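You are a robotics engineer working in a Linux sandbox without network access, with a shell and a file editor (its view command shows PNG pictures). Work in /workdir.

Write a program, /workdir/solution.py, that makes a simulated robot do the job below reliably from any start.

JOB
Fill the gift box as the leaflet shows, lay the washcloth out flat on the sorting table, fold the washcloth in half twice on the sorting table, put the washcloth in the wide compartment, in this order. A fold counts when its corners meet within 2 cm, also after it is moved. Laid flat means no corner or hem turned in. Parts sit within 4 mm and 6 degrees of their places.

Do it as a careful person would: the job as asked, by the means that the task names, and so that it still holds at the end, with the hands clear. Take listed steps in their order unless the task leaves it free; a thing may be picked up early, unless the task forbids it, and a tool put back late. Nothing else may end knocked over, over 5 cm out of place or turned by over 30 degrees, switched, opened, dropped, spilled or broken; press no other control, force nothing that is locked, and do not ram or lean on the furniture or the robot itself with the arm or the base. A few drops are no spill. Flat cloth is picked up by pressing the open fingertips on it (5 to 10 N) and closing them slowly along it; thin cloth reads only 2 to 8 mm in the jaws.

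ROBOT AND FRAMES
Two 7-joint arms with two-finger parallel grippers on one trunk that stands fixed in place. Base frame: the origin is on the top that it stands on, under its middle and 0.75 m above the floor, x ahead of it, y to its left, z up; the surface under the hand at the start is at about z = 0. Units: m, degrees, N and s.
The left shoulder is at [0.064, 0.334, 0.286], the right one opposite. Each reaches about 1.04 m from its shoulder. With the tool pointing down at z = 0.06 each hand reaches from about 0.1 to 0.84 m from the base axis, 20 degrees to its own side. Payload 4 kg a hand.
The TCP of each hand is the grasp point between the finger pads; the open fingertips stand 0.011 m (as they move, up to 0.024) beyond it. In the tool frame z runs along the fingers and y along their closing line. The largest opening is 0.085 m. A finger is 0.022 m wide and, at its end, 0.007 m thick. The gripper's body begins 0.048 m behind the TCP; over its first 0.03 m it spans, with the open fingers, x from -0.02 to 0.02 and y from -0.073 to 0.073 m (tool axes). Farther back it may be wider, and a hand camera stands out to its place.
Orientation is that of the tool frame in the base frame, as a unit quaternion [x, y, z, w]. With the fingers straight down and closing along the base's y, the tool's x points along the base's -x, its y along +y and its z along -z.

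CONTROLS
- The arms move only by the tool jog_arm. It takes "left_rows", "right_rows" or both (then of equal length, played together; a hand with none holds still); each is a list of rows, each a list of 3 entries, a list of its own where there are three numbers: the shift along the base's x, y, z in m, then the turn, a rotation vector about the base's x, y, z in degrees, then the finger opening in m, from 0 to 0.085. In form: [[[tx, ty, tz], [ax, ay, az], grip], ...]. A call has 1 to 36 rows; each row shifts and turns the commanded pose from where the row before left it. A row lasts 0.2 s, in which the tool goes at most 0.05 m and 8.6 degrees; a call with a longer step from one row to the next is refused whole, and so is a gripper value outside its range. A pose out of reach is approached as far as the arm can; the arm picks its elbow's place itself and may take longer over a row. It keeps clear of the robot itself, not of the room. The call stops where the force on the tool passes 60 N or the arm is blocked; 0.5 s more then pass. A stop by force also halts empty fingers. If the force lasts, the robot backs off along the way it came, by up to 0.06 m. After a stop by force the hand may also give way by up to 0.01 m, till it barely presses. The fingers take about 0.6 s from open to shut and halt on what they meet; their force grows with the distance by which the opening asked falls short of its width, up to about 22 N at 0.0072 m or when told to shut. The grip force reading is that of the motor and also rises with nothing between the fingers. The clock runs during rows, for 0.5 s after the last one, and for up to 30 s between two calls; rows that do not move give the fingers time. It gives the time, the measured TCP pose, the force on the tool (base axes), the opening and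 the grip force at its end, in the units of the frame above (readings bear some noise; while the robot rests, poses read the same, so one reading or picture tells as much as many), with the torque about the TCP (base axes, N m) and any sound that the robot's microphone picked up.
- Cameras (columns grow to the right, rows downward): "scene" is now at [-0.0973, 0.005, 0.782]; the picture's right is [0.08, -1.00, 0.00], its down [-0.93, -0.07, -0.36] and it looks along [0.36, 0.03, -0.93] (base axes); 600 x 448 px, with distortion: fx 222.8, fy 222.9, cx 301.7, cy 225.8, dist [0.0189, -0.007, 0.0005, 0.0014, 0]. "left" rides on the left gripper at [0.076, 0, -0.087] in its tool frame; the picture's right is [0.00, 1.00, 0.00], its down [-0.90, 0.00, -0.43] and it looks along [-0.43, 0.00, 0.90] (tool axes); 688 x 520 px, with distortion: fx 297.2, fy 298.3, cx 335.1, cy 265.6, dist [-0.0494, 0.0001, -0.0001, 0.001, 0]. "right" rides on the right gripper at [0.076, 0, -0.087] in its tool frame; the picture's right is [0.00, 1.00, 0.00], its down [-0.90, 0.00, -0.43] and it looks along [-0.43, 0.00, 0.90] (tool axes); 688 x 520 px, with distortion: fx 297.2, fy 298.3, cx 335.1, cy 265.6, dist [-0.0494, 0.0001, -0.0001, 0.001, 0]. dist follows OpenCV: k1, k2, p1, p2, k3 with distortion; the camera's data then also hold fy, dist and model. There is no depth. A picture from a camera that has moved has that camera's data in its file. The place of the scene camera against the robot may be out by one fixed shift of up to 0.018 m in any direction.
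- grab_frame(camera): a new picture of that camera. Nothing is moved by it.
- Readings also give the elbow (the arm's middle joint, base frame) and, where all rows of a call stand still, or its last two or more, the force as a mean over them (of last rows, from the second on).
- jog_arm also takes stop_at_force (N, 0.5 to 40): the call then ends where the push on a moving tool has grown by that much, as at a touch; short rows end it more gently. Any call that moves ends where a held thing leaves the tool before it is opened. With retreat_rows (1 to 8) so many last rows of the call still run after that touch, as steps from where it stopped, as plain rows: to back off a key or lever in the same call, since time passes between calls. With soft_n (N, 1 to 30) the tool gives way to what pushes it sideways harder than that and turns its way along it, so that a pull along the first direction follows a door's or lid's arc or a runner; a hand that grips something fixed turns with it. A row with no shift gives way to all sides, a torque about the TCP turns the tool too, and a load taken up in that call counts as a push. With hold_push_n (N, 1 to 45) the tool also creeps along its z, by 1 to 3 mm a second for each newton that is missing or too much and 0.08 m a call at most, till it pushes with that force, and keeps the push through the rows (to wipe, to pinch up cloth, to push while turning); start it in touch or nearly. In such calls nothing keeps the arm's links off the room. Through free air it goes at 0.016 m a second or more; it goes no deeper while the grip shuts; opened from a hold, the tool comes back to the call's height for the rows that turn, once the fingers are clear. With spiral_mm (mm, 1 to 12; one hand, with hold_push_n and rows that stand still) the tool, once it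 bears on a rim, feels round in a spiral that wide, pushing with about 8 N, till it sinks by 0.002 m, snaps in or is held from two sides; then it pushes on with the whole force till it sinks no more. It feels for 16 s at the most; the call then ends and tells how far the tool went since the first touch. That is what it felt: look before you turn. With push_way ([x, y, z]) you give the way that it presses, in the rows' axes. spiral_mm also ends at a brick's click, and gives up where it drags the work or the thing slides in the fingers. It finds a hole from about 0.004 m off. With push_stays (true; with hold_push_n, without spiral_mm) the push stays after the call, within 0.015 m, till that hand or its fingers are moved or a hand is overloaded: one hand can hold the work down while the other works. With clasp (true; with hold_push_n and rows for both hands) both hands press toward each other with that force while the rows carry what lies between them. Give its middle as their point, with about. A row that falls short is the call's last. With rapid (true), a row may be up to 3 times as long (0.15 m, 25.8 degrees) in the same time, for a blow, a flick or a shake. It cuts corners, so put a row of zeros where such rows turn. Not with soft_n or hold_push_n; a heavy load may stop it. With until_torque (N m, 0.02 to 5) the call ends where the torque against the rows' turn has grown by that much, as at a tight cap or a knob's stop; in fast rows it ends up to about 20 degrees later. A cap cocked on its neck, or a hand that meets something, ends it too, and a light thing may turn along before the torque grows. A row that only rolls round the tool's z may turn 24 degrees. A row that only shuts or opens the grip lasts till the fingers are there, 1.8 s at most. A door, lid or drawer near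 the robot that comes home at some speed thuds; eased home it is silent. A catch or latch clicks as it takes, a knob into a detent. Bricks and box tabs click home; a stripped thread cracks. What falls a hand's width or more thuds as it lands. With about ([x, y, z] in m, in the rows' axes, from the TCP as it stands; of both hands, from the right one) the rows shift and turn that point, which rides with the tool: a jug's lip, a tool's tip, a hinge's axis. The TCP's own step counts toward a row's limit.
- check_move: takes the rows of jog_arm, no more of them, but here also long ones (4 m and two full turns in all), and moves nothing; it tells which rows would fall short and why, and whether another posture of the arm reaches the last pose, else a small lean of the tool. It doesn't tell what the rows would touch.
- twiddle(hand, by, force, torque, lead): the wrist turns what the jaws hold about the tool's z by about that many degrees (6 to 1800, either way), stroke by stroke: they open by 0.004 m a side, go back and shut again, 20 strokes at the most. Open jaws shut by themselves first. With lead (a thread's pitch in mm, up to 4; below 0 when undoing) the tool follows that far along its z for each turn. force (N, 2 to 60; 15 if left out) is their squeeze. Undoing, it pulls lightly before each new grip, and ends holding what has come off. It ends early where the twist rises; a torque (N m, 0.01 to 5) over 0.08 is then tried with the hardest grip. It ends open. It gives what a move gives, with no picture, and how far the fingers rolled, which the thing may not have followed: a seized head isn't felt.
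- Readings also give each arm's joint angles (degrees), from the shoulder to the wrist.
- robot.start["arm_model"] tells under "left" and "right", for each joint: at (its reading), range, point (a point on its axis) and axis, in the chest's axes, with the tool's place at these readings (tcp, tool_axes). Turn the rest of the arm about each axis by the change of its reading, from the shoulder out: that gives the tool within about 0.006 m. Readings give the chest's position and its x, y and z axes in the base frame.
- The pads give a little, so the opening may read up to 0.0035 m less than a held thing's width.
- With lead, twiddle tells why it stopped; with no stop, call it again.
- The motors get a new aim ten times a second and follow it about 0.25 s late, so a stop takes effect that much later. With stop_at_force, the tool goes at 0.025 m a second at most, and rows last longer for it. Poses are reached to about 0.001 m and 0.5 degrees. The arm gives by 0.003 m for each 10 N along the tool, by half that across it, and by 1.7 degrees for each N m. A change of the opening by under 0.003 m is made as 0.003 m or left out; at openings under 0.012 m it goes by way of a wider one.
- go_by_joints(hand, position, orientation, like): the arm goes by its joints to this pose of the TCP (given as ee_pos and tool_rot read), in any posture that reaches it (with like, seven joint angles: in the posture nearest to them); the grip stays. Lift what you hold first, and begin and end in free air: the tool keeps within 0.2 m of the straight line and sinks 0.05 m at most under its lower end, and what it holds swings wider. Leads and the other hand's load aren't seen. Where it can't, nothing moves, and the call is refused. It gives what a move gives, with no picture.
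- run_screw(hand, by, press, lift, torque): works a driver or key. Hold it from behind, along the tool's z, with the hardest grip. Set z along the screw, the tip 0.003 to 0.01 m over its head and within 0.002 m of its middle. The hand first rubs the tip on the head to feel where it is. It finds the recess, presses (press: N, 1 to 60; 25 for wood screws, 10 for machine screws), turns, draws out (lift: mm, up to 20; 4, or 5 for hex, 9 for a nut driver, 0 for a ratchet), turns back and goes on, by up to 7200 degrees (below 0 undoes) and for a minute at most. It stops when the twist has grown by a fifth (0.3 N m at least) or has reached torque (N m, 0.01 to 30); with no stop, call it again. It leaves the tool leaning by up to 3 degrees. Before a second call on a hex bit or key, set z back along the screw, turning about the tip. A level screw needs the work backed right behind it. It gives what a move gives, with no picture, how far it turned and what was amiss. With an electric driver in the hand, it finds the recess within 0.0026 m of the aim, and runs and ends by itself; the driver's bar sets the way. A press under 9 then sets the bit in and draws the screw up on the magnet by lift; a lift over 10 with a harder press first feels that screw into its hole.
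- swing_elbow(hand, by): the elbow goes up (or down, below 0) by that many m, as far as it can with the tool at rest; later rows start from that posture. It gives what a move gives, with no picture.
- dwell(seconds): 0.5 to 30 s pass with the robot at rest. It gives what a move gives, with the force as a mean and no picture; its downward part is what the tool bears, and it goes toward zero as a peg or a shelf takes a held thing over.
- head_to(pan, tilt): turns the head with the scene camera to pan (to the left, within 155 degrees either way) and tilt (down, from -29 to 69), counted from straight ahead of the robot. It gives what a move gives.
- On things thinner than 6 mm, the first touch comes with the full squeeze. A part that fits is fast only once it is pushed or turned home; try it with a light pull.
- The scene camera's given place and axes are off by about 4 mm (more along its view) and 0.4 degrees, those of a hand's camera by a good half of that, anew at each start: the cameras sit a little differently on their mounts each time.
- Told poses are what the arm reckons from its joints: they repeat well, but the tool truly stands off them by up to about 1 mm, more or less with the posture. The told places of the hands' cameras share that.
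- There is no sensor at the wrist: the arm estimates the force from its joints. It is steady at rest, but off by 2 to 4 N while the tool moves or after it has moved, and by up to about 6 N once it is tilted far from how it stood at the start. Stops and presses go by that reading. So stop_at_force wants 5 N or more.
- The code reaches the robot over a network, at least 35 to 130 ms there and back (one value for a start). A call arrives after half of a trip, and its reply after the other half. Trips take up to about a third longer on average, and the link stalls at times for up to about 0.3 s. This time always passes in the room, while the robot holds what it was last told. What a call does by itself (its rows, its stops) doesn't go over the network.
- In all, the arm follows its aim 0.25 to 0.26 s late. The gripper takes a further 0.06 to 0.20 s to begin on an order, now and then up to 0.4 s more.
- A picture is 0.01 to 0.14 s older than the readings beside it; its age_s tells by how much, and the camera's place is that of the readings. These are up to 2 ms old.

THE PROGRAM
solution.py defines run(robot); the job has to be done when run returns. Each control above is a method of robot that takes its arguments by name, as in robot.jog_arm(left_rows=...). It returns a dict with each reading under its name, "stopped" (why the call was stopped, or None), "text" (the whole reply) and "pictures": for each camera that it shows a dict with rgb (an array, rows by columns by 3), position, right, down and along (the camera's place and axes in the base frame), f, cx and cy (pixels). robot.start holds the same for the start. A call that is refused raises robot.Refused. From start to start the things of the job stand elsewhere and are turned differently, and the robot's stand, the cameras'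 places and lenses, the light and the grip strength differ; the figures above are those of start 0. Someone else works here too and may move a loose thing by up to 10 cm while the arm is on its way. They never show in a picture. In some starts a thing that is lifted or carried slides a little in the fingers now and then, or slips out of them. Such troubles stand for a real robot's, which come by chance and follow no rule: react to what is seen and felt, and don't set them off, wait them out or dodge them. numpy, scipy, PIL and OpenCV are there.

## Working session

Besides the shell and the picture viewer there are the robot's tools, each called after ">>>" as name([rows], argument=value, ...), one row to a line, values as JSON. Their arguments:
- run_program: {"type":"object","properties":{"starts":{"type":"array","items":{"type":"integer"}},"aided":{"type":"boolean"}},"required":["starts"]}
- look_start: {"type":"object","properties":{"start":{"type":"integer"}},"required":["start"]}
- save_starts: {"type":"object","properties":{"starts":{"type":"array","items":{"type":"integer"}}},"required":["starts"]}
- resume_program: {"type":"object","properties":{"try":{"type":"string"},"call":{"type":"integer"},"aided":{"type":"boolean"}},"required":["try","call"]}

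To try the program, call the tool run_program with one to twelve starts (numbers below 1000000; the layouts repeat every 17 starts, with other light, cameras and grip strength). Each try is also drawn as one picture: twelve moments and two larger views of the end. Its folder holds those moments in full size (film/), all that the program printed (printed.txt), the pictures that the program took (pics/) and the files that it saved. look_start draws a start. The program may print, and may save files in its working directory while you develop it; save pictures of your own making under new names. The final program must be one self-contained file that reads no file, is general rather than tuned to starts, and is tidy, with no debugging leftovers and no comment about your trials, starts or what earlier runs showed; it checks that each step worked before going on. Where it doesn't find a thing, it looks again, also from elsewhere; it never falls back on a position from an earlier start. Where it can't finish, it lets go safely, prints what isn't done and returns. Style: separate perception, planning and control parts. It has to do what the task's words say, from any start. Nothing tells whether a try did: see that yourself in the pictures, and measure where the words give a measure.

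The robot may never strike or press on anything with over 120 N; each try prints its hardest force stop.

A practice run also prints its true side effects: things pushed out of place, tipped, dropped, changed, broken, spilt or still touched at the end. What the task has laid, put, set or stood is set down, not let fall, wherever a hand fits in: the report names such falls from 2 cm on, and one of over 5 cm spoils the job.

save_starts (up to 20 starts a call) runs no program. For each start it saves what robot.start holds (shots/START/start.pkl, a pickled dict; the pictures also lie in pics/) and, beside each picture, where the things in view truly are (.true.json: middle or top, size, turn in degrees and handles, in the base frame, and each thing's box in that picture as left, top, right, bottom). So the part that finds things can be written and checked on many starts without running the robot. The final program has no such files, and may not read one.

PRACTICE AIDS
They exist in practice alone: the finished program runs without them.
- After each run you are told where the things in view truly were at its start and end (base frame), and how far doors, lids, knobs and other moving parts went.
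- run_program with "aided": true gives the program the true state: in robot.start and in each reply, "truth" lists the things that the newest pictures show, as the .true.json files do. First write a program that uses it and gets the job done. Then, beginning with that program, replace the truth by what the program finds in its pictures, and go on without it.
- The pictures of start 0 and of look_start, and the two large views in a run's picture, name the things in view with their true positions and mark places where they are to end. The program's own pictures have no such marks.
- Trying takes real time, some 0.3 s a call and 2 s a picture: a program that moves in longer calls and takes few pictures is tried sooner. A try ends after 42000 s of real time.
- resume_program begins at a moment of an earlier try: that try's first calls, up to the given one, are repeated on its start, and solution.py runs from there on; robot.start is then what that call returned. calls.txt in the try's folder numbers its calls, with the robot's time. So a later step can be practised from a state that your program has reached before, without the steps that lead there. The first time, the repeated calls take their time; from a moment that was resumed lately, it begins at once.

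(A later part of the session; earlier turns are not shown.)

```bash
cd /workdir && cat src/d_view.py src/e_shapes.py src/f_parts.py
```

```text
# ======================================================================================
# Perception: cameras and colours
# ======================================================================================

class View:
    """A picture with its camera and, for a hand's camera, the opening of the fingers before it."""

    def __init__(self, picture, cast=np.ones(3), opening=WIDE_OPEN):
        self.rgb, self.cast, self.opening = np.asarray(picture["rgb"]), cast, opening
        self.position = np.array(picture["position"], float)
        axes = np.array([picture[key] for key in ("right", "down", "along")], float)
        self.axes = Rotation.from_matrix(axes).as_matrix()
        self.matrix = np.array([[picture["f"], 0, picture["cx"]],
                                [0, picture.get("fy", picture["f"]), picture["cy"]], [0, 0, 1]])
        self.dist = np.array(picture.get("dist", np.zeros(5)), float)

    def remounted(self, error):
        """This view with its camera shifted (m) and turned (rad) in its own axes."""
        view = copy.copy(self)
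        view.position = self.position + error[:3] @ self.axes
        view.axes = Rotation.from_rotvec(error[3:]).as_matrix().T @ self.axes
        return view

    def project(self, points):
        local = (np.asarray(points) - self.position) @ self.axes.T
        depth = np.maximum(local[..., 2], 1e-4)
        x, y = local[..., 0] / depth, local[..., 1] / depth
        k1, k2, p1, p2 = self.dist[:4]
        r2 = np.minimum(x * x + y * y, 4.0)
        k = 1 + k1 * r2 + k2 * r2 * r2
        x, y = (x * k + 2 * p1 * x * y + p2 * (r2 + 2 * x * x),
                y * k + p1 * (r2 + 2 * y * y) + 2 * p2 * x * y)
        pixels = np.stack([x, y], -1) * np.diag(self.matrix)[:2] + self.matrix[:2, 2]
        return np.clip(pixels, -1e4, 1e4)

    def rays(self, pixels):
        flat = cv2.undistortPoints(np.array(pixels, float).reshape(-1, 1, 2), self.matrix, self.dist)
        return np.column_stack([flat.reshape(-1, 2), np.ones(len(flat))]) @ self.axes

    def on_level(self, pixels, z):
        """Where the pixels' rays meet the level at height z."""
        rays = self.rays(pixels)
        return self.position + rays * (z - self.position[2]) / rays[:, 2:]

    @cached_property
    def log_rgb(self):
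        return np.log(cv2.GaussianBlur(self.rgb.astype(np.float32), (0, 0), 0.7) + 4)

    @cached_property
    def magenta(self):
        """Red and blue against green: little changed by shadow or by warm or cold light."""
        return self.log_rgb @ np.float32([1, -2, 1])

    @cached_property
    def past_fingers(self):
        """The part of the picture that the fingers leave free."""
        rows, columns = np.indices(self.rgb.shape[:2])
        if self.opening is None:
            return rows >= 0
        x = (columns - self.matrix[0, 2]) / self.matrix[0, 0]
        y = (rows - self.matrix[1, 2]) / self.matrix[1, 1]
        if self.opening < 0.014:
            return y < np.maximum(0.11, 0.5 * abs(x))
        return (y < 0.11) | ((abs(x) < 0.3) & (y < 0.58))

    @cached_property
    def white(self):
        """The darkest channel, as a share of what is bright in the picture."""
        darkest = cv2.GaussianBlur(self.rgb.astype(np.float32), (0, 0), 0.6).min(2)
        return darkest / np.percentile(darkest, 95)

    @cached_property
    def hsv(self):
        """Hue (degrees), saturation and value, freed of the camera's colour cast."""
        neutral = cv2.GaussianBlur(self.rgb.astype(np.float32), (0, 0), 0.7) / (255 * self.cast)
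        return cv2.cvtColor(neutral.astype(np.float32), cv2.COLOR_RGB2HSV)

    @cached_property
    def brown(self):
        """Red against green, which tells card from wood; dulled where a jar's colour shows."""
        red = cv2.GaussianBlur(self.log_rgb @ np.float32([1, -1, 0]), (0, 0), 0.7)
        red -= math.log(self.cast[0] / self.cast[1])
        gaudy = (self.hsv[..., 1] > 0.68) | (abs(wrap(self.hsv[..., 0] - 40)) > 35) | (red > 0.45)
        gaudy = cv2.morphologyEx(gaudy.astype(np.uint8), cv2.MORPH_OPEN, np.ones((5, 5)))
        return np.where(cv2.dilate(gaudy, np.ones((5, 5))), 0.12, np.clip(red, 0.08, 0.32))

    @staticmethod
    def at_pixels(image, pixels):
        """Values of `image` at pixels; 0 outside."""
        flat = np.reshape(pixels, (-1, pixels.shape[-2], 2)).astype(np.float32)
        values = cv2.remap(np.asarray(image, np.float32), flat, None, cv2.INTER_LINEAR)
        return values.reshape(pixels.shape[:-1] + image.shape[2:])

    def sample(self, image, points):
        """Values of `image`, which is as large as the picture, at points in the room."""
        return self.at_pixels(image, self.project(points))


class Grid:
    """A raster on a level of the room, for pictures seen from straight above."""

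    def __init__(self, frame, u_range, v_range, cell):
        self.frame, self.cell = frame, cell
        self.u, self.v = np.arange(*u_range, cell), np.arange(*v_range, cell)

    def points(self, z):
        u, v = np.meshgrid(self.u, self.v)
        return self.frame.to_base(np.stack([u, v, np.full_like(u, z)], -1))

    def to_base(self, cells, z=0.0):
        """Points in the room for (column, row) pairs."""
        local = np.asarray(cells, float) * self.cell + [self.u[0], self.v[0]]
        return self.frame.to_base(np.concatenate([local, np.full_like(local[..., :1], z)], -1))

    def to_cells(self, points):
        return (self.frame.to_local(points)[..., :2] - [self.u[0], self.v[0]]) / self.cell


# ======================================================================================
# Perception: things of known shape
# ======================================================================================

def search(view, image, marks, centre, reach, yaws, cell=0.003):
    """Frame near `centre` at which `image` best agrees with `marks`, rows of u, v, z, weight."""
    rim = math.ceil(np.linalg.norm(marks[:, :2], axis=1).max() / cell) + 1
    count = 2 * round(reach / cell) + 1
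    bounds = np.array([-(count // 2 + rim), count // 2 + rim + 0.5]) * cell
    grid = Grid(Frame(at_height(centre, 0), 0), bounds, bounds, cell)
    levels = {z: view.sample(image, grid.points(z)) for z in set(marks[:, 2])}
    best = (-np.inf, None)
    for yaw in yaws:
        offsets = (marks[:, :2] @ Frame(None, yaw).axes[:2, :2] / cell).round().astype(int) + rim
        score = sum(weight * levels[z][row:row + count, column:column + count]
                    for (column, row), (z, weight) in zip(offsets, marks[:, 2:].astype(float)))
        if score.max() > best[0]:
            row, column = np.unravel_index(score.argmax(), score.shape)
            best = score.max(), Frame(grid.to_base([column + rim, row + rim]), float(yaw))
    return best[1]


class Edges:
    """Straight borders of a thing in its own frame, cut into short pieces."""

    def __init__(self, borders, piece=0.016):
        """`borders` holds start, end and the side on which the picture's values are higher."""
        points, inward = [], []
        for start, end, side in borders:
            count = max(1, round(math.dist(start, end) / piece))
            points += list(np.linspace(start, end, count * 9).reshape(count, 9, 3))
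            inward += [side] * count
        self.points, self.inward = np.array(points), np.array(inward, float)

    def marks(self, gap):
        """Marks for `search`: on the thing and beside it, `gap` from each piece."""
        return np.concatenate([
            np.column_stack([(self.points[:, 4] + sign * gap * self.inward).round(3),
                             np.full(len(self.points), sign)]) for sign in (1, -1)])

    def sight(self, view, image, frame, reach, contrast):
        """Which pieces show within `reach` metres of their places, their pixels and normals."""
        points = frame.to_base(self.points)
        pixels = view.project(points)
        along = pixels[:, -1] - pixels[:, 0]
        normal = along[:, ::-1] * [1, -1] / (np.linalg.norm(along, axis=1)[:, None] + 1e-9)
        inward = view.project(points[:, 4] + 0.001 * self.inward @ frame.axes) - pixels[:, 4]
        normal *= np.sign((normal * inward).sum(1))[:, None]
        most = max(2.0, reach * view.matrix[0, 0] / math.dist(points.mean((0, 1)), view.position))
        steps = np.arange(-most - 1.5, most + 1.6, 0.25)
        across = pixels[:, :, None] + steps[:, None] * normal[:, None, None]
        profiles = view.at_pixels(image, across).mean(1)
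        rise = profiles[:, 8:] - profiles[:, :-8]
        peak = rise[:, 2:-2].argmax(1) + 2
        left, top, right = (rise[np.arange(len(rise)), peak + k] for k in (-2, 0, 2))
        shift = steps[peak + 4] + 0.25 * (right - left) / np.maximum(2 * top - left - right, 1e-9)
        in_view = view.at_pixels(view.past_fingers, across).min((1, 2)) > 0.99
        seen = in_view & (top > contrast) & (top >= np.maximum(left, right))
        return seen, in_view, pixels[:, 4] + shift[:, None] * normal, normal


@dataclass
class Fit:
    """A fitted frame, the error of the camera's mount, and how well the borders agree."""
    frame: Frame
    mount: np.ndarray
    agreement: float
    pieces: int


MOUNT_SPREAD = np.array([0.002, 0.002, 0.005, 0.004, 0.004, 0.004])
LEVEL_PLAY, NO_PLAY = (0.02, 0.02, 0, 5, 0, 0), (0,) * 6


def fit_edges(sights, frame, reaches, contrast, play=LEVEL_PLAY, mount_free=False):
    """Move `frame` till the borders meet those in the pictures; `sights` are (view, image, edges).

    `play` tells how far the frame may be off, in the order of Frame.moved.
    """
    spread = np.r_[play, MOUNT_SPREAD * mount_free]
    free = np.flatnonzero(spread)
    state = np.zeros(len(free))

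    def unpack(state):
        values = np.zeros(len(spread))
        values[free] = state * spread[free]
        return frame.moved(values[:3], *values[3:6]), values[6:]

    def misses(state, found):
        placed, mount = unpack(state)
        return np.concatenate([
            ((view.remounted(mount).project(placed.to_base(edges.points[seen, 4]))
              - pixels[seen]) * normal[seen]).sum(1)
            for (view, _, edges), (seen, _, pixels, normal) in zip(sights, found)])

    for reach in reaches:
        placed, mount = unpack(state)
        found = [edges.sight(view.remounted(mount), image, placed, reach, contrast)
                 for view, image, edges in sights]
        slack = 0.5 + 100 * reach
        state = least_squares(lambda state: np.r_[misses(state, found) / slack, 0.5 * state], state,
                              loss="cauchy").x
    agreeing = int((abs(misses(state, found)) < 1.2).sum())
    DBG["misses"] = misses(state, found); DBG["found"] = found #DBG
    return Fit(*unpack(state), agreeing / max(1, sum(row[1].sum() for row in found)), agreeing)


def box_walls():
    """Middle lines of the walls' tops, short of the corners, with their normals."""
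    u, v = BOX_HALF - BOX_WALL / 2
    return ([((x, 0.006 - v, BOX_RIM), (x, v - 0.006, BOX_RIM), unit(0)) for x in (-u, u)]
            + [((0.006 - u, y, BOX_RIM), (u - 0.006, y, BOX_RIM), unit(90)) for y in (-v, DIVIDER, v)])


RIM = Edges([(start - side * BOX_WALL / 2, end - side * BOX_WALL / 2, side)
             for start, end, normal in box_walls() for side in (normal, -normal)])


def spot_box(view, centre):
    """The box anywhere around `centre`, by the thin white lines of its rim; None if not there."""
    lines = cv2.morphologyEx(view.log_rgb.min(2), cv2.MORPH_TOPHAT, np.ones((7, 7)))
    lines = cv2.GaussianBlur(np.minimum(lines, 0.25) * view.past_fingers, (0, 0), 1.5)
    marks = np.array([(*point, 1) for start, end, _ in box_walls()
                      for point in np.linspace(start, end, round(math.dist(start, end) / 0.015))])
    frame = search(view, lines, marks, centre, 0.25, range(-180, 180, 2))
    return fit_box([view], frame, mount_free=True)


def fit_box(views, frame, play=LEVEL_PLAY, mount_free=False):
    fit = fit_edges([(view, view.white, RIM) for view in views], frame,
                    (0.007, 0.003, 0.0015), 0.03, play, mount_free)
    return fit if fit.agreement > 0.5 and fit.pieces > 25 else None


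FACE_UP = np.array([0, LEAFLET_RIDGE, LEAFLET_HEIGHT]) / math.hypot(LEAFLET_RIDGE, LEAFLET_HEIGHT)
LEAFLET_BORDER = Edges(
    [((0.006 - LEAFLET_HALF_WIDTH, 0, 0), (LEAFLET_HALF_WIDTH - 0.006, 0, 0), unit(90))]
    + [(side * LEAFLET_HALF_WIDTH * unit(0) + 0.01 * FACE_UP,
        side * LEAFLET_HALF_WIDTH * unit(0) + 0.15 * FACE_UP, -side * unit(0)) for side in (-1, 1)])


def spot_leaflet(view, centre, reach=0.22):
    """The leaflet that faces the robot, by the foot and the sides of its white front; or None."""
    pale = cv2.GaussianBlur(view.log_rgb.min(2), (0, 0), 1.5)
    pale = np.clip(pale, *np.percentile(pale[view.past_fingers], (30, 97)))
    pale = (pale - pale.mean()) * view.past_fingers
    frame = search(view, pale, LEAFLET_BORDER.marks(0.005), centre, reach, range(-130, -9, 2), 0.004)
    fit = fit_edges([(view, view.white, LEAFLET_BORDER)], frame, (0.01, 0.004), 0.03)
    return fit if fit.agreement > 0.5 and fit.pieces > 20 else None


# ======================================================================================
# Perception: jars, strips and the leaflet's plan
# ======================================================================================

# Hue, its tolerance and the least saturation of each jar, under white light.
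COLOURS = {"orange": (25, 12, 0.66), "yellow": (49, 11, 0.55), "green": (137, 30, 0.25),
           "blue": (217, 16, 0.36), "purple": (259, 23, 0.22), "pink": (329, 24, 0.2)}
ROUND = np.array([unit(angle) for angle in range(0, 361, 15)])
LID_BORDER = Edges([(LID_RADIUS * a, LID_RADIUS * b, -unit(bearing(a + b)))
                    for a, b in zip(ROUND, ROUND[1:])])
JAR_HULL = np.concatenate([radius * ROUND[1:] - UP * depth for radius, depth in (
    (LID_RADIUS, 0), (JAR_RADIUS, 0.02), (JAR_RADIUS, 0.028), (JAR_RADIUS, JAR_HEIGHT))])


def white_of(view, box):
    """The colour in which this camera shows the white floor of the empty box."""
    floor = Grid(box, (-0.05, 0.05), (0.02, 0.1), 0.005).points(BOX_FLOOR)
    colour = np.median(view.sample(view.rgb, floor).reshape(-1, 3), axis=0)
    return colour / colour.mean()


def colour_mask(hsv, colour, floor=0.05):
    hue, tolerance, saturation = COLOURS[colour]
    return ((abs(wrap(hsv[..., 0] - hue)) < tolerance) & (hsv[..., 1] > saturation)
            & (hsv[..., 2] > floor))


def patches(mask, least):
    """Contours of the patches in `mask` that have at least so many pixels."""
    mask = cv2.morphologyEx(mask.astype(np.uint8), cv2.MORPH_OPEN, np.ones((3, 3)))
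    contours = cv2.findContours(mask, cv2.RETR_EXTERNAL, cv2.CHAIN_APPROX_NONE)[0]
    return [contour[:, 0] for contour in contours if cv2.contourArea(contour) >= least]


def spot_jars(view, colour):
    """Rough places of the patches that have a jar's colour and size, the likeliest first."""
    found = []
    for pixels in patches(colour_mask(view.hsv, colour), 60):
        if view.rays(pixels)[:, 2].max() < -0.2:
            rim = view.on_level(pixels, 0.06)
            area = cv2.contourArea(rim[:, :2].astype(np.float32))
            if 0.0006 < area < 0.0045:
                found.append((abs(area - 0.002), rim.mean(0)))
    return [place for _, place in sorted(found, key=lambda pair: pair[0])]


def outline_jar(views, colour, place):
    """The frame on the lid of the jar near `place`, by its coloured silhouette; or None.

    The lid and the shoulder have to fill the silhouette; label and shadow may hide the rest.
    """
    ways, reaches = ROUND[1:, :2].T, []
    for view in views:
        near = [pixels for pixels in patches(colour_mask(view.hsv, colour), 30)
                if span(view.on_level(pixels.mean(0), 0.05)[0], place) < 0.06]
        if not near:
            return None
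        reaches.append((np.concatenate(near) @ ways).max(0) + 0.8)

    def frame(state):
        return Frame(state[:3], 0.0, at_height(state[3:], 0) * 1000).moved((0, 0, JAR_HEIGHT / 2))

    def misses(state):
        models = [view.project(frame(state).to_base(JAR_HULL)) @ ways for view in views]
        return np.concatenate([np.clip(reach, model[:-len(ways.T)].max(0), model.max(0)) - reach
                               for model, reach in zip(models, reaches)])

    state = guess = np.r_[at_height(place, 0.038), 0, 0]
    for slack in (4, 1):
        state = least_squares(lambda s: np.r_[misses(s), (s - guess)[2:] / [0.004, 0.015, 0.015]],
                              state, loss="cauchy", f_scale=slack, x_scale=0.01).x
    return frame(state) if (abs(misses(state)) < 1.5).mean() > 0.6 else None


def fit_lid(views, colour, lid, play=(0.01, 0.01, 0.005, 0, 15, 15), least=18):
    """The frame on the jar's lid near `lid`, by the lid's rim and the jar's flanks; or None."""
    if lid is None or not all(lid_shows(view, colour, lid) for view in views):
        return None
    sights = []
    for view in views:
        unlike = view.log_rgb - np.median(view.sample(view.log_rgb, lid.to_base(0.01 * ROUND)), axis=0)
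        ways = bearing(lid.to_local(view.position)) + np.r_[-108:-60:12, 60:108:12]
        flanks = Edges([(JAR_RADIUS * unit(way) - UP * 0.021, JAR_RADIUS * unit(way + 12) - UP * 0.021,
                         -unit(way + 6)) for way in ways])
        sights += [(view, -np.sqrt(np.linalg.norm(unlike, axis=2) + 0.3), LID_BORDER),
                   (view, -np.sqrt(2 * unlike.std(2) + 0.3), flanks)]
    fit = fit_edges(sights, lid, (0.004, 0.002, 0.001), 0.02, play)
    DBG["lid_fit"] = fit #DBG
    return fit.frame if fit.pieces > least * len(views) else None


def lid_shows(view, colour, lid):
    coloured = colour_mask(view.hsv, colour) & view.past_fingers
    return view.sample(coloured, lid.to_base(0.012 * ROUND)).mean() > 0.9


def strip_borders(length, seen_from):
    """Top and ends of the strip's face on its +v (1) or -v (-1) side."""
    u, v = length / 2, seen_from * STRIP_THICKNESS / 2
    return Edges([((0.004 - u, v, 0), (u - 0.004, v, 0), -UP)]
                 + [((side * u, v, -0.036), (side * u, v, -0.002), -side * unit(0))
                    for side in (-1, 1)], piece=0.008)


def fit_strip(view, length, strip):
    """The strip near `strip`, with the share of its silhouette that shows as the agreement."""
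    edges = strip_borders(length, np.sign(strip.to_local(view.position)[1]))
    fit = fit_edges([(view, view.brown - 0.2 * view.log_rgb[..., 1], edges)], strip,
                    (0.005, 0.002, 0.001), 0.015)
    return replace(fit, agreement=fit.pieces / len(edges.points))


def spot_strip(view, length, centre, reach, box, least):
    """The frame on top of a strip that stands outside the narrow compartment, or None.

    Brown faces are tried in turn; `least` is the share of its silhouette that has to show.
    """
    u, heights = length / 2, (0.022, 0.032, 0.042)
    marks = np.array([(x, 0, z, 1) for x in np.linspace(0.004 - u, u - 0.004, 12) for z in heights]
                     + [(x, 0, 0.058, -1.5) for x in np.linspace(-u, u, 12)]
                     + [(side * (u + 0.006), 0, z, -3) for side in (-1, 1) for z in heights])
    brown, fits = (view.brown - 0.12) * view.past_fingers, []

    def leave_out(frame, *sides):
        corners = view.project(frame.to_base(list(itertools.product(*sides))))
        cv2.fillConvexPoly(brown, cv2.convexHull(corners.astype(np.int32)), 0.0)

    leave_out(box, (-BOX_HALF[0], BOX_HALF[0]), (-BOX_HALF[1], DIVIDER), (0, BOX_RIM))
    while len(fits) < 5 and not any(fit.agreement > 0.85 for fit in fits):
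        frame = search(view, brown, marks, centre, reach, range(-90, 90, 3), 0.002)
        frame.origin[2] = HOLDER_FLOOR + STRIP_HEIGHT
        fits.append(fit_strip(view, length, frame))
        leave_out(frame, (-u, u), (-0.003, 0.003), (-STRIP_HEIGHT, 0))
    best = max(fits, key=lambda fit: fit.agreement)
    DBG["strip_fit"] = best #DBG
    return best.frame if best.agreement > least else None


def strip_stands(view, length, strip):
    """Whether, seen at a slant, the card's brown ends where the top of `strip` is."""
    side, along = np.sign(strip.to_local(view.position)[1]), np.linspace(-0.45, 0.45, 25) * length
    face, behind = (strip.to_base([(u, side * v, z) for u in along]) for v, z in ((0.002, -0.004), (-0.005, 0)))
    seen = view.sample(view.past_fingers, face) > 0.99
    DBG["stands"] = (seen.sum(), seen.any() and np.median((view.sample(view.brown, face) - view.sample(view.brown, behind))[seen])) #DBG
    return seen.any() and np.median((view.sample(view.brown, face) - view.sample(view.brown, behind))[seen]) > 0.04


def jar_stands(view, colour, lid):
    """Whether the jar's lid shows within the tolerance of `lid`."""
    found = fit_lid([view], colour, lid, (0.01, 0.01, 0, 0, 0, 0), least=10)
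    DBG["stands"] = found and np.round(lid.to_local(found.origin) * 1e3, 1) #DBG
    return found is not None and span(found.origin, lid.origin) < 0.0033


def read_plan(view, leaflet):
    """The colours in the leaflet's view from above: the row at the divider, then the outer one."""
    cell = 0.001
    u, up = np.meshgrid(np.arange(-LEAFLET_HALF_WIDTH, LEAFLET_HALF_WIDTH, cell),
                        np.arange(0, 0.15, cell))
    face = leaflet.to_base(u[..., None] * unit(0) + up[..., None] * FACE_UP)
    hsv = view.sample(view.hsv, face) * view.sample(view.past_fingers, face)[..., None]
    hsv[..., 0] = view.at_pixels(view.hsv[..., 0], view.project(face).round())
    hsv[..., 1] *= 1.25
    discs = {}
    for colour in COLOURS:
        circles = [(cv2.minEnclosingCircle(pixels), cv2.contourArea(pixels))
                   for pixels in patches(colour_mask(hsv, colour), 60)]
        discs[colour] = [np.array(centre) for (centre, radius), area in circles
                         if area > 0.6 * math.pi * radius ** 2]
    for centres in itertools.product(*discs.values()):
        order = sorted(zip(discs, centres), key=lambda pair: -pair[1][1])
        rows = [sorted(row, key=lambda pair: pair[1][0]) for row in (order[:3], order[3:])]
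        places = np.array([[centre for _, centre in row] for row in rows])
        if max(np.ptp(places[..., 0], axis=0).max(), np.ptp(places[..., 1], axis=1).max()) < 5:
            return [[colour for colour, _ in row] for row in rows]
    return None
```

```bash
cd /workdir && cat src/h_cloth_seen.py src/j_room.py; cat dev/data.py dev/lg.sh dev/callof.sh dev/sub.py
```

```text
# ======================================================================================
# Perception: the washcloth
# ======================================================================================

PINK = 0.26
END_FROM_FOLD = 0.066
# Heights at which the rim of the folded cloth shows.
ONE_FOLD, TWO_FOLDS = 0.011, 0.02


@dataclass
class Corner:
    """A convex corner of the cloth's outline."""
    point: np.ndarray
    inward: float
    angle: float
    blunt: float
    index: int

    @property
    def flaw(self):
        """0 for a crisp right angle, 1 and more for what is unlike the corner of a hem."""
        return max(abs(self.angle - 88) / 20, self.blunt / 0.006)


class Outline:
    """The cloth's rim on the table: evenly spaced points, anticlockwise."""

    SPACING = 0.002

    def __init__(self, points, seen):
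        lengths = np.r_[0, np.cumsum(np.linalg.norm(np.diff(points, axis=0), axis=1))]
        along = np.arange(0, lengths[-1], self.SPACING)
        self.points = np.column_stack([np.interp(along, lengths, points[:, k]) for k in range(3)])
        self.seen = np.interp(along, lengths, seen.astype(float)) > 0.99
        moments = cv2.moments(self.points[:, :2].astype(np.float32) * 1000)
        self.area = moments["m00"] / 1e6
        self.centre = np.array([moments["m10"], moments["m01"], 0]) / moments["m00"] / 1000

    @property
    def whole(self):
        return self.seen.mean() > 0.97

    def stretch(self, index, start, end):
        """Indices of the points from `start` to `end` metres along the rim from `index`."""
        steps = np.arange(round(start / self.SPACING), round(end / self.SPACING) + 1)
        return (index + steps) % len(self.points)

    def line(self, index, start, end):
        """Middle and direction of the rim over a stretch."""
        points = self.points[self.stretch(index, start, end)]
        way = np.linalg.svd(points - points.mean(0))[2][0]
        return points.mean(0), way * np.sign(way @ (points[-1] - points[0]))

    def along(self, corner, length):
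        """The point on the rim that is `length` metres, anticlockwise, from a corner."""
        middle, way = self.line(corner.index, length - 0.025, length + 0.025)
        return middle + way * (length - (middle - corner.point) @ way)

    @cached_property
    def corners(self):
        reach = round(0.016 / self.SPACING)
        back = self.points - np.roll(self.points, reach, 0)
        ahead = np.roll(self.points, -reach, 0) - self.points
        turn = np.degrees(np.arctan2(np.cross(back, ahead)[:, 2], (back * ahead).sum(1)))
        peaks = (turn > 35) & (turn == ndimage.maximum_filter1d(turn, 2 * reach + 1, mode="wrap"))
        found = []
        for index in np.flatnonzero(peaks):
            if not self.seen[self.stretch(index, -0.012, 0.012)].all():
                continue
            (a, into), (b, out) = self.line(index, -0.03, -0.005), self.line(index, 0.005, 0.03)
            angle = 180 - wrap(bearing(out) - bearing(into)) % 360
            if not 15 < angle < 150:
                continue
            apex = crossing(a, into, b, out)
            inward = out - into
            near = self.points[self.stretch(index, -0.012, 0.012)]
            blunt = max(0.0, ((near - apex) @ unit(bearing(inward))).min())
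            point = apex + unit(bearing(inward)) * max(0.0, blunt - 0.0015)
            found.append(Corner(point, bearing(inward), angle, blunt, int(index)))
        return found

    def corner_near(self, point, within, flaw=math.inf):
        near = [corner for corner in self.corners
                if span(corner.point, point) < within and corner.flaw < flaw]
        return min(near, key=lambda corner: span(corner.point, point), default=None)

    def rectangle(self):
        """Frame and sides of the tightest rectangle around the rim."""
        centre, sides, yaw = cv2.minAreaRect(self.points[:, :2].astype(np.float32) * 1000)
        return Frame(at_height(centre, 0) / 1000, yaw), np.array(sides) / 1000


def find_cloth(view, room, z=0.004):
    """Outline of the largest pink patch that is not among the jars, or None."""
    free = view.past_fingers & (cv2.blur(view.rgb.max(2), (3, 3)) > 0.22 * np.median(view.rgb))
    pink = (view.magenta > PINK) & (view.log_rgb[..., 0] > view.log_rgb[..., 2] - 0.05)
    mask = cv2.morphologyEx((pink & free).astype(np.uint8), cv2.MORPH_OPEN, np.ones((2, 2)))
    mask = np.roll(mask, (-1, -1), (0, 1)) | mask & pink
    open_view = cv2.erode(free.astype(np.uint8), np.ones((7, 7)), borderValue=0)
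    best = None
    for contour in cv2.findContours(mask, cv2.RETR_EXTERNAL, cv2.CHAIN_APPROX_NONE)[0]:
        pixels = contour[::-1 if cv2.contourArea(contour, True) > 0 else 1, 0]
        if cv2.contourArea(contour) < 150 or (view.rays(pixels)[:, 2] > -0.2).any():
            continue
        smooth = ndimage.gaussian_filter1d(pixels.astype(float), 1.0, axis=0, mode="wrap")
        outline = Outline(view.on_level(smooth, z), open_view[pixels[:, 1], pixels[:, 0]] > 0)
        if (outline.area > 0.0012 and not room.among_jars(outline.centre)
                and (best is None or outline.area > best.area)):
            best = outline
    return best


def flat_corners(outline):
    """The four corners, anticlockwise, if the outline is that of the whole cloth lying flat."""
    corners = sorted((corner for corner in outline.corners if corner.flaw < 1.3),
                     key=lambda corner: -span(corner.point, outline.centre))[:4]
    corners.sort(key=lambda corner: corner.index)
    if len(corners) < 4 or outline.area < 0.93 * CLOTH_SIDE ** 2:
        return None
    sides = [span(a.point, b.point) for a, b in zip(corners, corners[1:] + corners[:1])]
    return corners if min(sides) > CLOTH_SIDE - 0.018 else None


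def cloth_frame(outline, near_yaw):
    """Frame and sides of the rectangle around the cloth, with its u near `near_yaw`."""
    frame, sides = outline.rectangle()
    yaw = near_yaw + wrap(frame.yaw - near_yaw, 90)
    return Frame(frame.origin, yaw), sides if abs(wrap(yaw - frame.yaw, 180)) < 45 else sides[::-1]


def far_end(outline, near_yaw):
    """Frame of a cloth folded once, and the middle of its end that faces the box.

    Both are measured from the fold, whose corners are crisp even where the layers are not flush.
    """
    frame, sides = cloth_frame(outline, near_yaw)
    corners = [outline.corner_near(frame.to_base([*(sides * [side, 1] / 2), 0]), 0.03) for side in (-1, 1)]
    if None in corners:
        raise Failed("the folded cloth has no square corners")
    return (Frame(frame.origin, bearing(corners[1].point - corners[0].point)),
            outline.along(corners[1], -END_FROM_FOLD))


def corner_stack(outline, box):
    """Where the four corners of the pad lie in the box: away from the divider, toward the robot."""
    local = box.to_local(outline.points)[:, :2] * (1, -1)
    near = np.linalg.norm(local - local[local.sum(1).argmin()], axis=1) < 0.035
    return (local[near].min(0) + (0.009, 0.005)) * (1, -1)


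def free_hems(outline):
    """Pairs of crisp corners, in anticlockwise order, with a whole straight hem between them."""
    crisp = [corner for corner in outline.corners if corner.flaw < 1]
    pairs = []
    for a, b in zip(crisp, crisp[1:] + crisp[:1]):
        length = span(a.point, b.point)
        along_rim = (b.index - a.index) % len(outline.points) * outline.SPACING
        if abs(length - CLOTH_SIDE) < 0.025 and along_rim < 1.12 * length:
            pairs.append((a, b))
    return pairs


# ======================================================================================
# Planning: room and reach
# ======================================================================================

PARKED = {"left": Pose(np.array([0.42, 0.12, 0.38]), 150.0, np.zeros(3), WIDE_OPEN),
          "right": Pose(np.array([0.25, -0.7, 0.28]), 135.0, np.zeros(3), WIDE_OPEN)}


@lru_cache
def hand_hull(opening):
    """Points on the outside of the gripper, its camera and the wrist, in the tool frame."""
    tip, half = finger_length(opening), opening / 2
    edge = np.array([[0.011, half + 0.007, tip], [0.011, half + 0.012, tip - 0.036],
                     [0.02, half + 0.029, tip - 0.041], [0.02, 0.063 + half / 4, -0.055],
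                     [0.02, 0.063 + half / 4, -0.065], [0.03, 0.045, -0.085]])
    finger = np.concatenate([np.linspace(a, b, count, endpoint=False)
                             for a, b, count in zip(edge, edge[1:], (8, 4, 4, 2, 4))] + [edge[-1:]])
    fingers = [finger * [x, y, 1] for x in (-1, -0.33, 0.33, 1) for y in (-1, 1)]
    blocks = [list(itertools.product(*sides)) for sides in (
        ((0.064, 0.098), (-0.016, 0.016), (-0.113, -0.08)),
        ((-0.056, -0.028), (-0.02, 0.02), (-0.117, -0.08)),
        ((0.078,), (-0.046, 0, 0.046), (-0.166, -0.14)))]
    wrist = [unit(angle) * POST_RADIUS + UP * z for angle in range(0, 360, 45)
             for z in np.arange(-0.31, -0.09, 0.035)]
    return np.concatenate(fingers + blocks + [wrist])


def block_distance(points, low, high):
    beyond = np.maximum(np.subtract(low, points), np.subtract(points, high))
    return np.linalg.norm(np.maximum(beyond, 0), axis=-1) + np.minimum(beyond.max(-1), 0)


def post_distance(points, foot, radius, height):
    aside = np.linalg.norm(points[..., :2] - np.asarray(foot)[:2], axis=-1) - radius
    return np.maximum(aside, points[..., 2] - height)


class Room:
    """What the hands and the cloth have to keep clear of."""

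    def __init__(self):
        self.leaflet = None
        self.box = None
        self.jars = {}
        self.partitions = []

    def move_box(self, box):
        """The jars share the board with the box."""
        self.jars = {colour: lid.carried(self.box, box) for colour, lid in self.jars.items()}
        self.box = box

    def note_packed(self, part):
        top = part.goal(self.box)
        if part.colour:
            self.jars[part.colour] = top
        else:
            ends = [top.at(side * part.length / 2, 0) for side in (-1, 1)]
            self.partitions.append(tuple(self.box.to_local(ends)))

    def over_box(self, point):
        return (abs(self.box.to_local(point)[:2]) < BOX_HALF).all()

    def among_jars(self, point):
        u, v, _ = self.box.to_local(point)
        return abs(u) < BOX_HALF[0] + 0.03 and -BOX_HALF[1] - 0.06 < v < DIVIDER

    @staticmethod
    def to_robot(points, reserve):
        mast = np.minimum(post_distance(points, (0, 0), POST_RADIUS, 0.06),
                          block_distance(points, (-0.1, -0.028, 0.05), (0.066, 0.028, 0.1)))
        pole = block_distance(points, (-0.12, -0.025, 0.1), (0.015, 0.025, 0.6))
        return np.minimum.reduce([mast, pole] + [
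            post_distance(points, SHOULDER[hand], POST_RADIUS, 0.33) - reserve for hand in HANDS])

    def to_leaflet(self, points):
        u, v, z = np.moveaxis(self.leaflet.to_local(points), -1, 0)
        front = (z * LEAFLET_RIDGE - v * LEAFLET_HEIGHT) / math.hypot(LEAFLET_RIDGE, LEAFLET_HEIGHT)
        faces = np.maximum.reduce([front, v - LEAFLET_DEPTH, z - LEAFLET_HEIGHT])
        side = abs(u) - LEAFLET_HALF_WIDTH
        return np.where((side > 0) & (faces > 0), np.hypot(side, faces), np.maximum(side, faces))

    def to_box(self, points):
        local = self.box.to_local(points)
        return np.minimum(
            block_distance(local, (*-BOX_HALF, -1), (*BOX_HALF, BOX_RIM)),
            block_distance(local, (*(-BOX_HALF - 0.012), -1), (*(BOX_HALF + 0.012), 0.02)))

    def to_walls(self, points):
        """Distance to the open box: its floor, its walls and the strips that are in it."""
        local = self.box.to_local(points)
        ends = [(start, end) for start, end, _ in box_walls()] + self.partitions
        return np.minimum.reduce([local[..., 2] - BOX_FLOOR] + [
            block_distance(local, np.minimum(start, end) - [0.002, 0.002, 1],
                           np.maximum(start, end) + [0.002, 0.002, 0]) for start, end in ends])

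    def distance(self, points, reserve=0.0, inside=False):
        points = np.asarray(points)
        distances = [self.to_robot(points, reserve)]
        if self.leaflet:
            distances.append(self.to_leaflet(points))
        if self.box:
            distances.append(self.to_walls(points) if inside else self.to_box(points))
        for lid in self.jars.values():
            local = lid.to_local(points)
            distances += [np.maximum(post_distance(local, (0, 0), radius, top), -JAR_HEIGHT - local[..., 2])
                          for radius, top in ((LID_RADIUS + 0.001, 0.0), (JAR_RADIUS, -0.016))]
        return np.minimum.reduce(distances)

    def clearance(self, *poses, inside=False):
        """Least room around the hand; the robot keeps a reserve of its own from its posts."""
        hulls = [pose.p + hand_hull(pose.grip) @ pose.rot.T for pose in poses]
        return self.distance(np.concatenate(hulls), 0.013, inside).min()


def in_reach(hand, pose):
    """Whether the arm, elbow up, can take the pose with the yaw as it is counted."""
    wrist = wrist_of(pose)
    if not 0.252 < math.dist(wrist, SHOULDER[hand]) < UPPER_ARM + FOREARM - 0.008:
        return False
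    forearm = (wrist - highest_elbow(hand, pose)) / FOREARM
    bend = math.degrees(math.acos(np.clip(forearm @ pose.rot[:, 2], -1, 1)))
    return bend < 114 and 10 < pose.yaw - wrist_bearing(hand, pose) < 350


def leans(most, step=5):
    """Level lean vectors up to `most` degrees, the smallest first."""
    return [np.zeros(3)] + [unit(way) * size for size in range(step, most + 1, step)
                            for way in range(0, 360, 30)]


def plan_pose(room, hand, tip, yaw, lean=(0, 0, 0), grips=(0.0,), margin=0.008, most=40):
    """The pose nearest to the wanted lean that has its fingertips at `tip`, or None."""
    for extra in leans(most):
        poses = [Pose.from_tip(tip, yaw, extra + lean, grip) for grip in grips]
        if in_reach(hand, poses[0]) and room.clearance(*poses) > margin:
            return poses[0]
    return None


def plan_view(room, hand, target, height, yaws):
    """An open hand whose camera is `height` above `target`, with it in the free part of the picture."""
    for extra in leans(30):
        for yaw in yaws:
            pose = Pose(np.zeros(3), yaw, extra, WIDE_OPEN)
            camera = pose.rot @ [CAMERA_OFFSET, 0, -CAMERA_HEIGHT]
            sight = pose.rot @ [-0.14, 0, 1]
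            pose = wound(hand, pose.shifted(target - camera - sight * height))
            if in_reach(hand, pose) and room.clearance(pose) > 0.025:
                return pose
    raise Failed("no place to look from")


def plan_route(room, start, goal, lowest=0.09):
    """Poses that lead from `start` to `goal` over whatever stands between."""
    def clear(a, b):
        return room.clearance(*(a.blend(b, share) for share in np.linspace(0, 1, 13)))

    need = min(0.025, room.clearance(start) - 0.003, room.clearance(goal) - 0.003)
    for height in np.arange(lowest, 0.4, 0.04):
        up = start.raised(max(0.0, height - start.p[2]))
        over = goal.raised(max(0.0, height - goal.p[2]))
        if clear(up, over) > need:
            break
    return [pose for pose, end in ((up, start), (over, goal)) if pose.p[2] > end.p[2]] + [goal]


import sys,subprocess,pickle,glob,os
sys.path.insert(0,'/workdir/dev'); os.chdir('/workdir')
subprocess.run('echo "" | python3 dev/build.py - tmp/lib.py',shell=True)
exec(open('/workdir/tmp/lib.py').read())
def load(run,n):
    p=pickle.load(open(f'/workdir/runs/{run}/v{n:03d}.pkl','rb')); p['rgb']=cv2.imread(f'/workdir/runs/{run}/v{n:03d}.png')[:,:,::-1].copy()
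    v=View(p); T={}
    for t in p['truth'] or []: T.setdefault(t['name'],[]).append(t)
    v.T=T; v.meta=p; return v
RUNS=['039_start%d'%s for s in (0,3,27,48,67,77)]
def show(v,pts=(),gain=1.6,col=(0,255,0)):
    im=cv2.convertScaleAbs(v.rgb[:,:,::-1].copy(),alpha=gain)
    for q in v.project(np.reshape(pts,(-1,3))): cv2.circle(im,tuple((q*16).astype(int).tolist()),12,col,-1,cv2.LINE_AA,4)
    return im
from mont import mont
def calibrated(r):
    V={n:load(r,n) for n in range(1,12)}
    g=fit_box([V[n] for n in (1,2,3,4)],spot_box(V[1],(0.38,-0.5)).frame,mount_free=True)
    l=fit_box([V[11]],g.frame,NO_PLAY,True)
    V={n:load(r,n) for n in range(1,12)}
    V={n:v.remounted(g.mount if n<9 else l.mount) for n,v in V.items()}
    cr,cl=white_of(V[2],g.frame),white_of(V[11],g.frame)
    for n,v in V.items(): v.cast=cr if n<9 else cl
    return V,g.frame
np.set_printoptions(precision=1,suppress=True,linewidth=200)
def seen(run,n):
    v=load(run,n); v.cast=v.meta['cast']; w=v.remounted(v.meta['mount']); return w
def gray(a,lo,hi): return cv2.cvtColor((np.clip((a-lo)/(hi-lo),0,1)*255).astype(np.uint8),cv2.COLOR_GRAY2BGR)
#!/bin/bash
# lg.sh run start [width]
echo "== $2"; grep -v -E "^\[[0-9]+\] (box|  strip|lane|   hang|   elbow|  tips|  edge|  tip)" runs/$1_start$2/log.txt | sed -E "s/np.float64//g; s/\('open ([0-9.]+) top [0-9.]+', .*\]\]\)/open \1/; s/lean \[ ?-?0\. +-?0\. +0\.\] //; s/\{'left': \((-?[0-9]+)[^}]*\}/\1/; s/; the commanded.*//; s/ +/ /g" | cut -c1-${3:-200}
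#!/bin/bash
# callof.sh rundir pictureNo : the call number of the n-th grab_frame
grep grab_frame /workdir/runs/$1/calls.txt | sed -n "$2p"
def sub(f,a,b):
    f='/workdir/src/'+f; s=open(f).read(); assert s.count(a)==1,(f,s.count(a),a); open(f,'w').write(s.replace(a,b))
def cut(f,a,b,new=''):
    f='/workdir/src/'+f; s=open(f).read(); i=s.index(a); j=s.index(b,i) if b else len(s); open(f,'w').write(s[:i]+new+s[j:])
```

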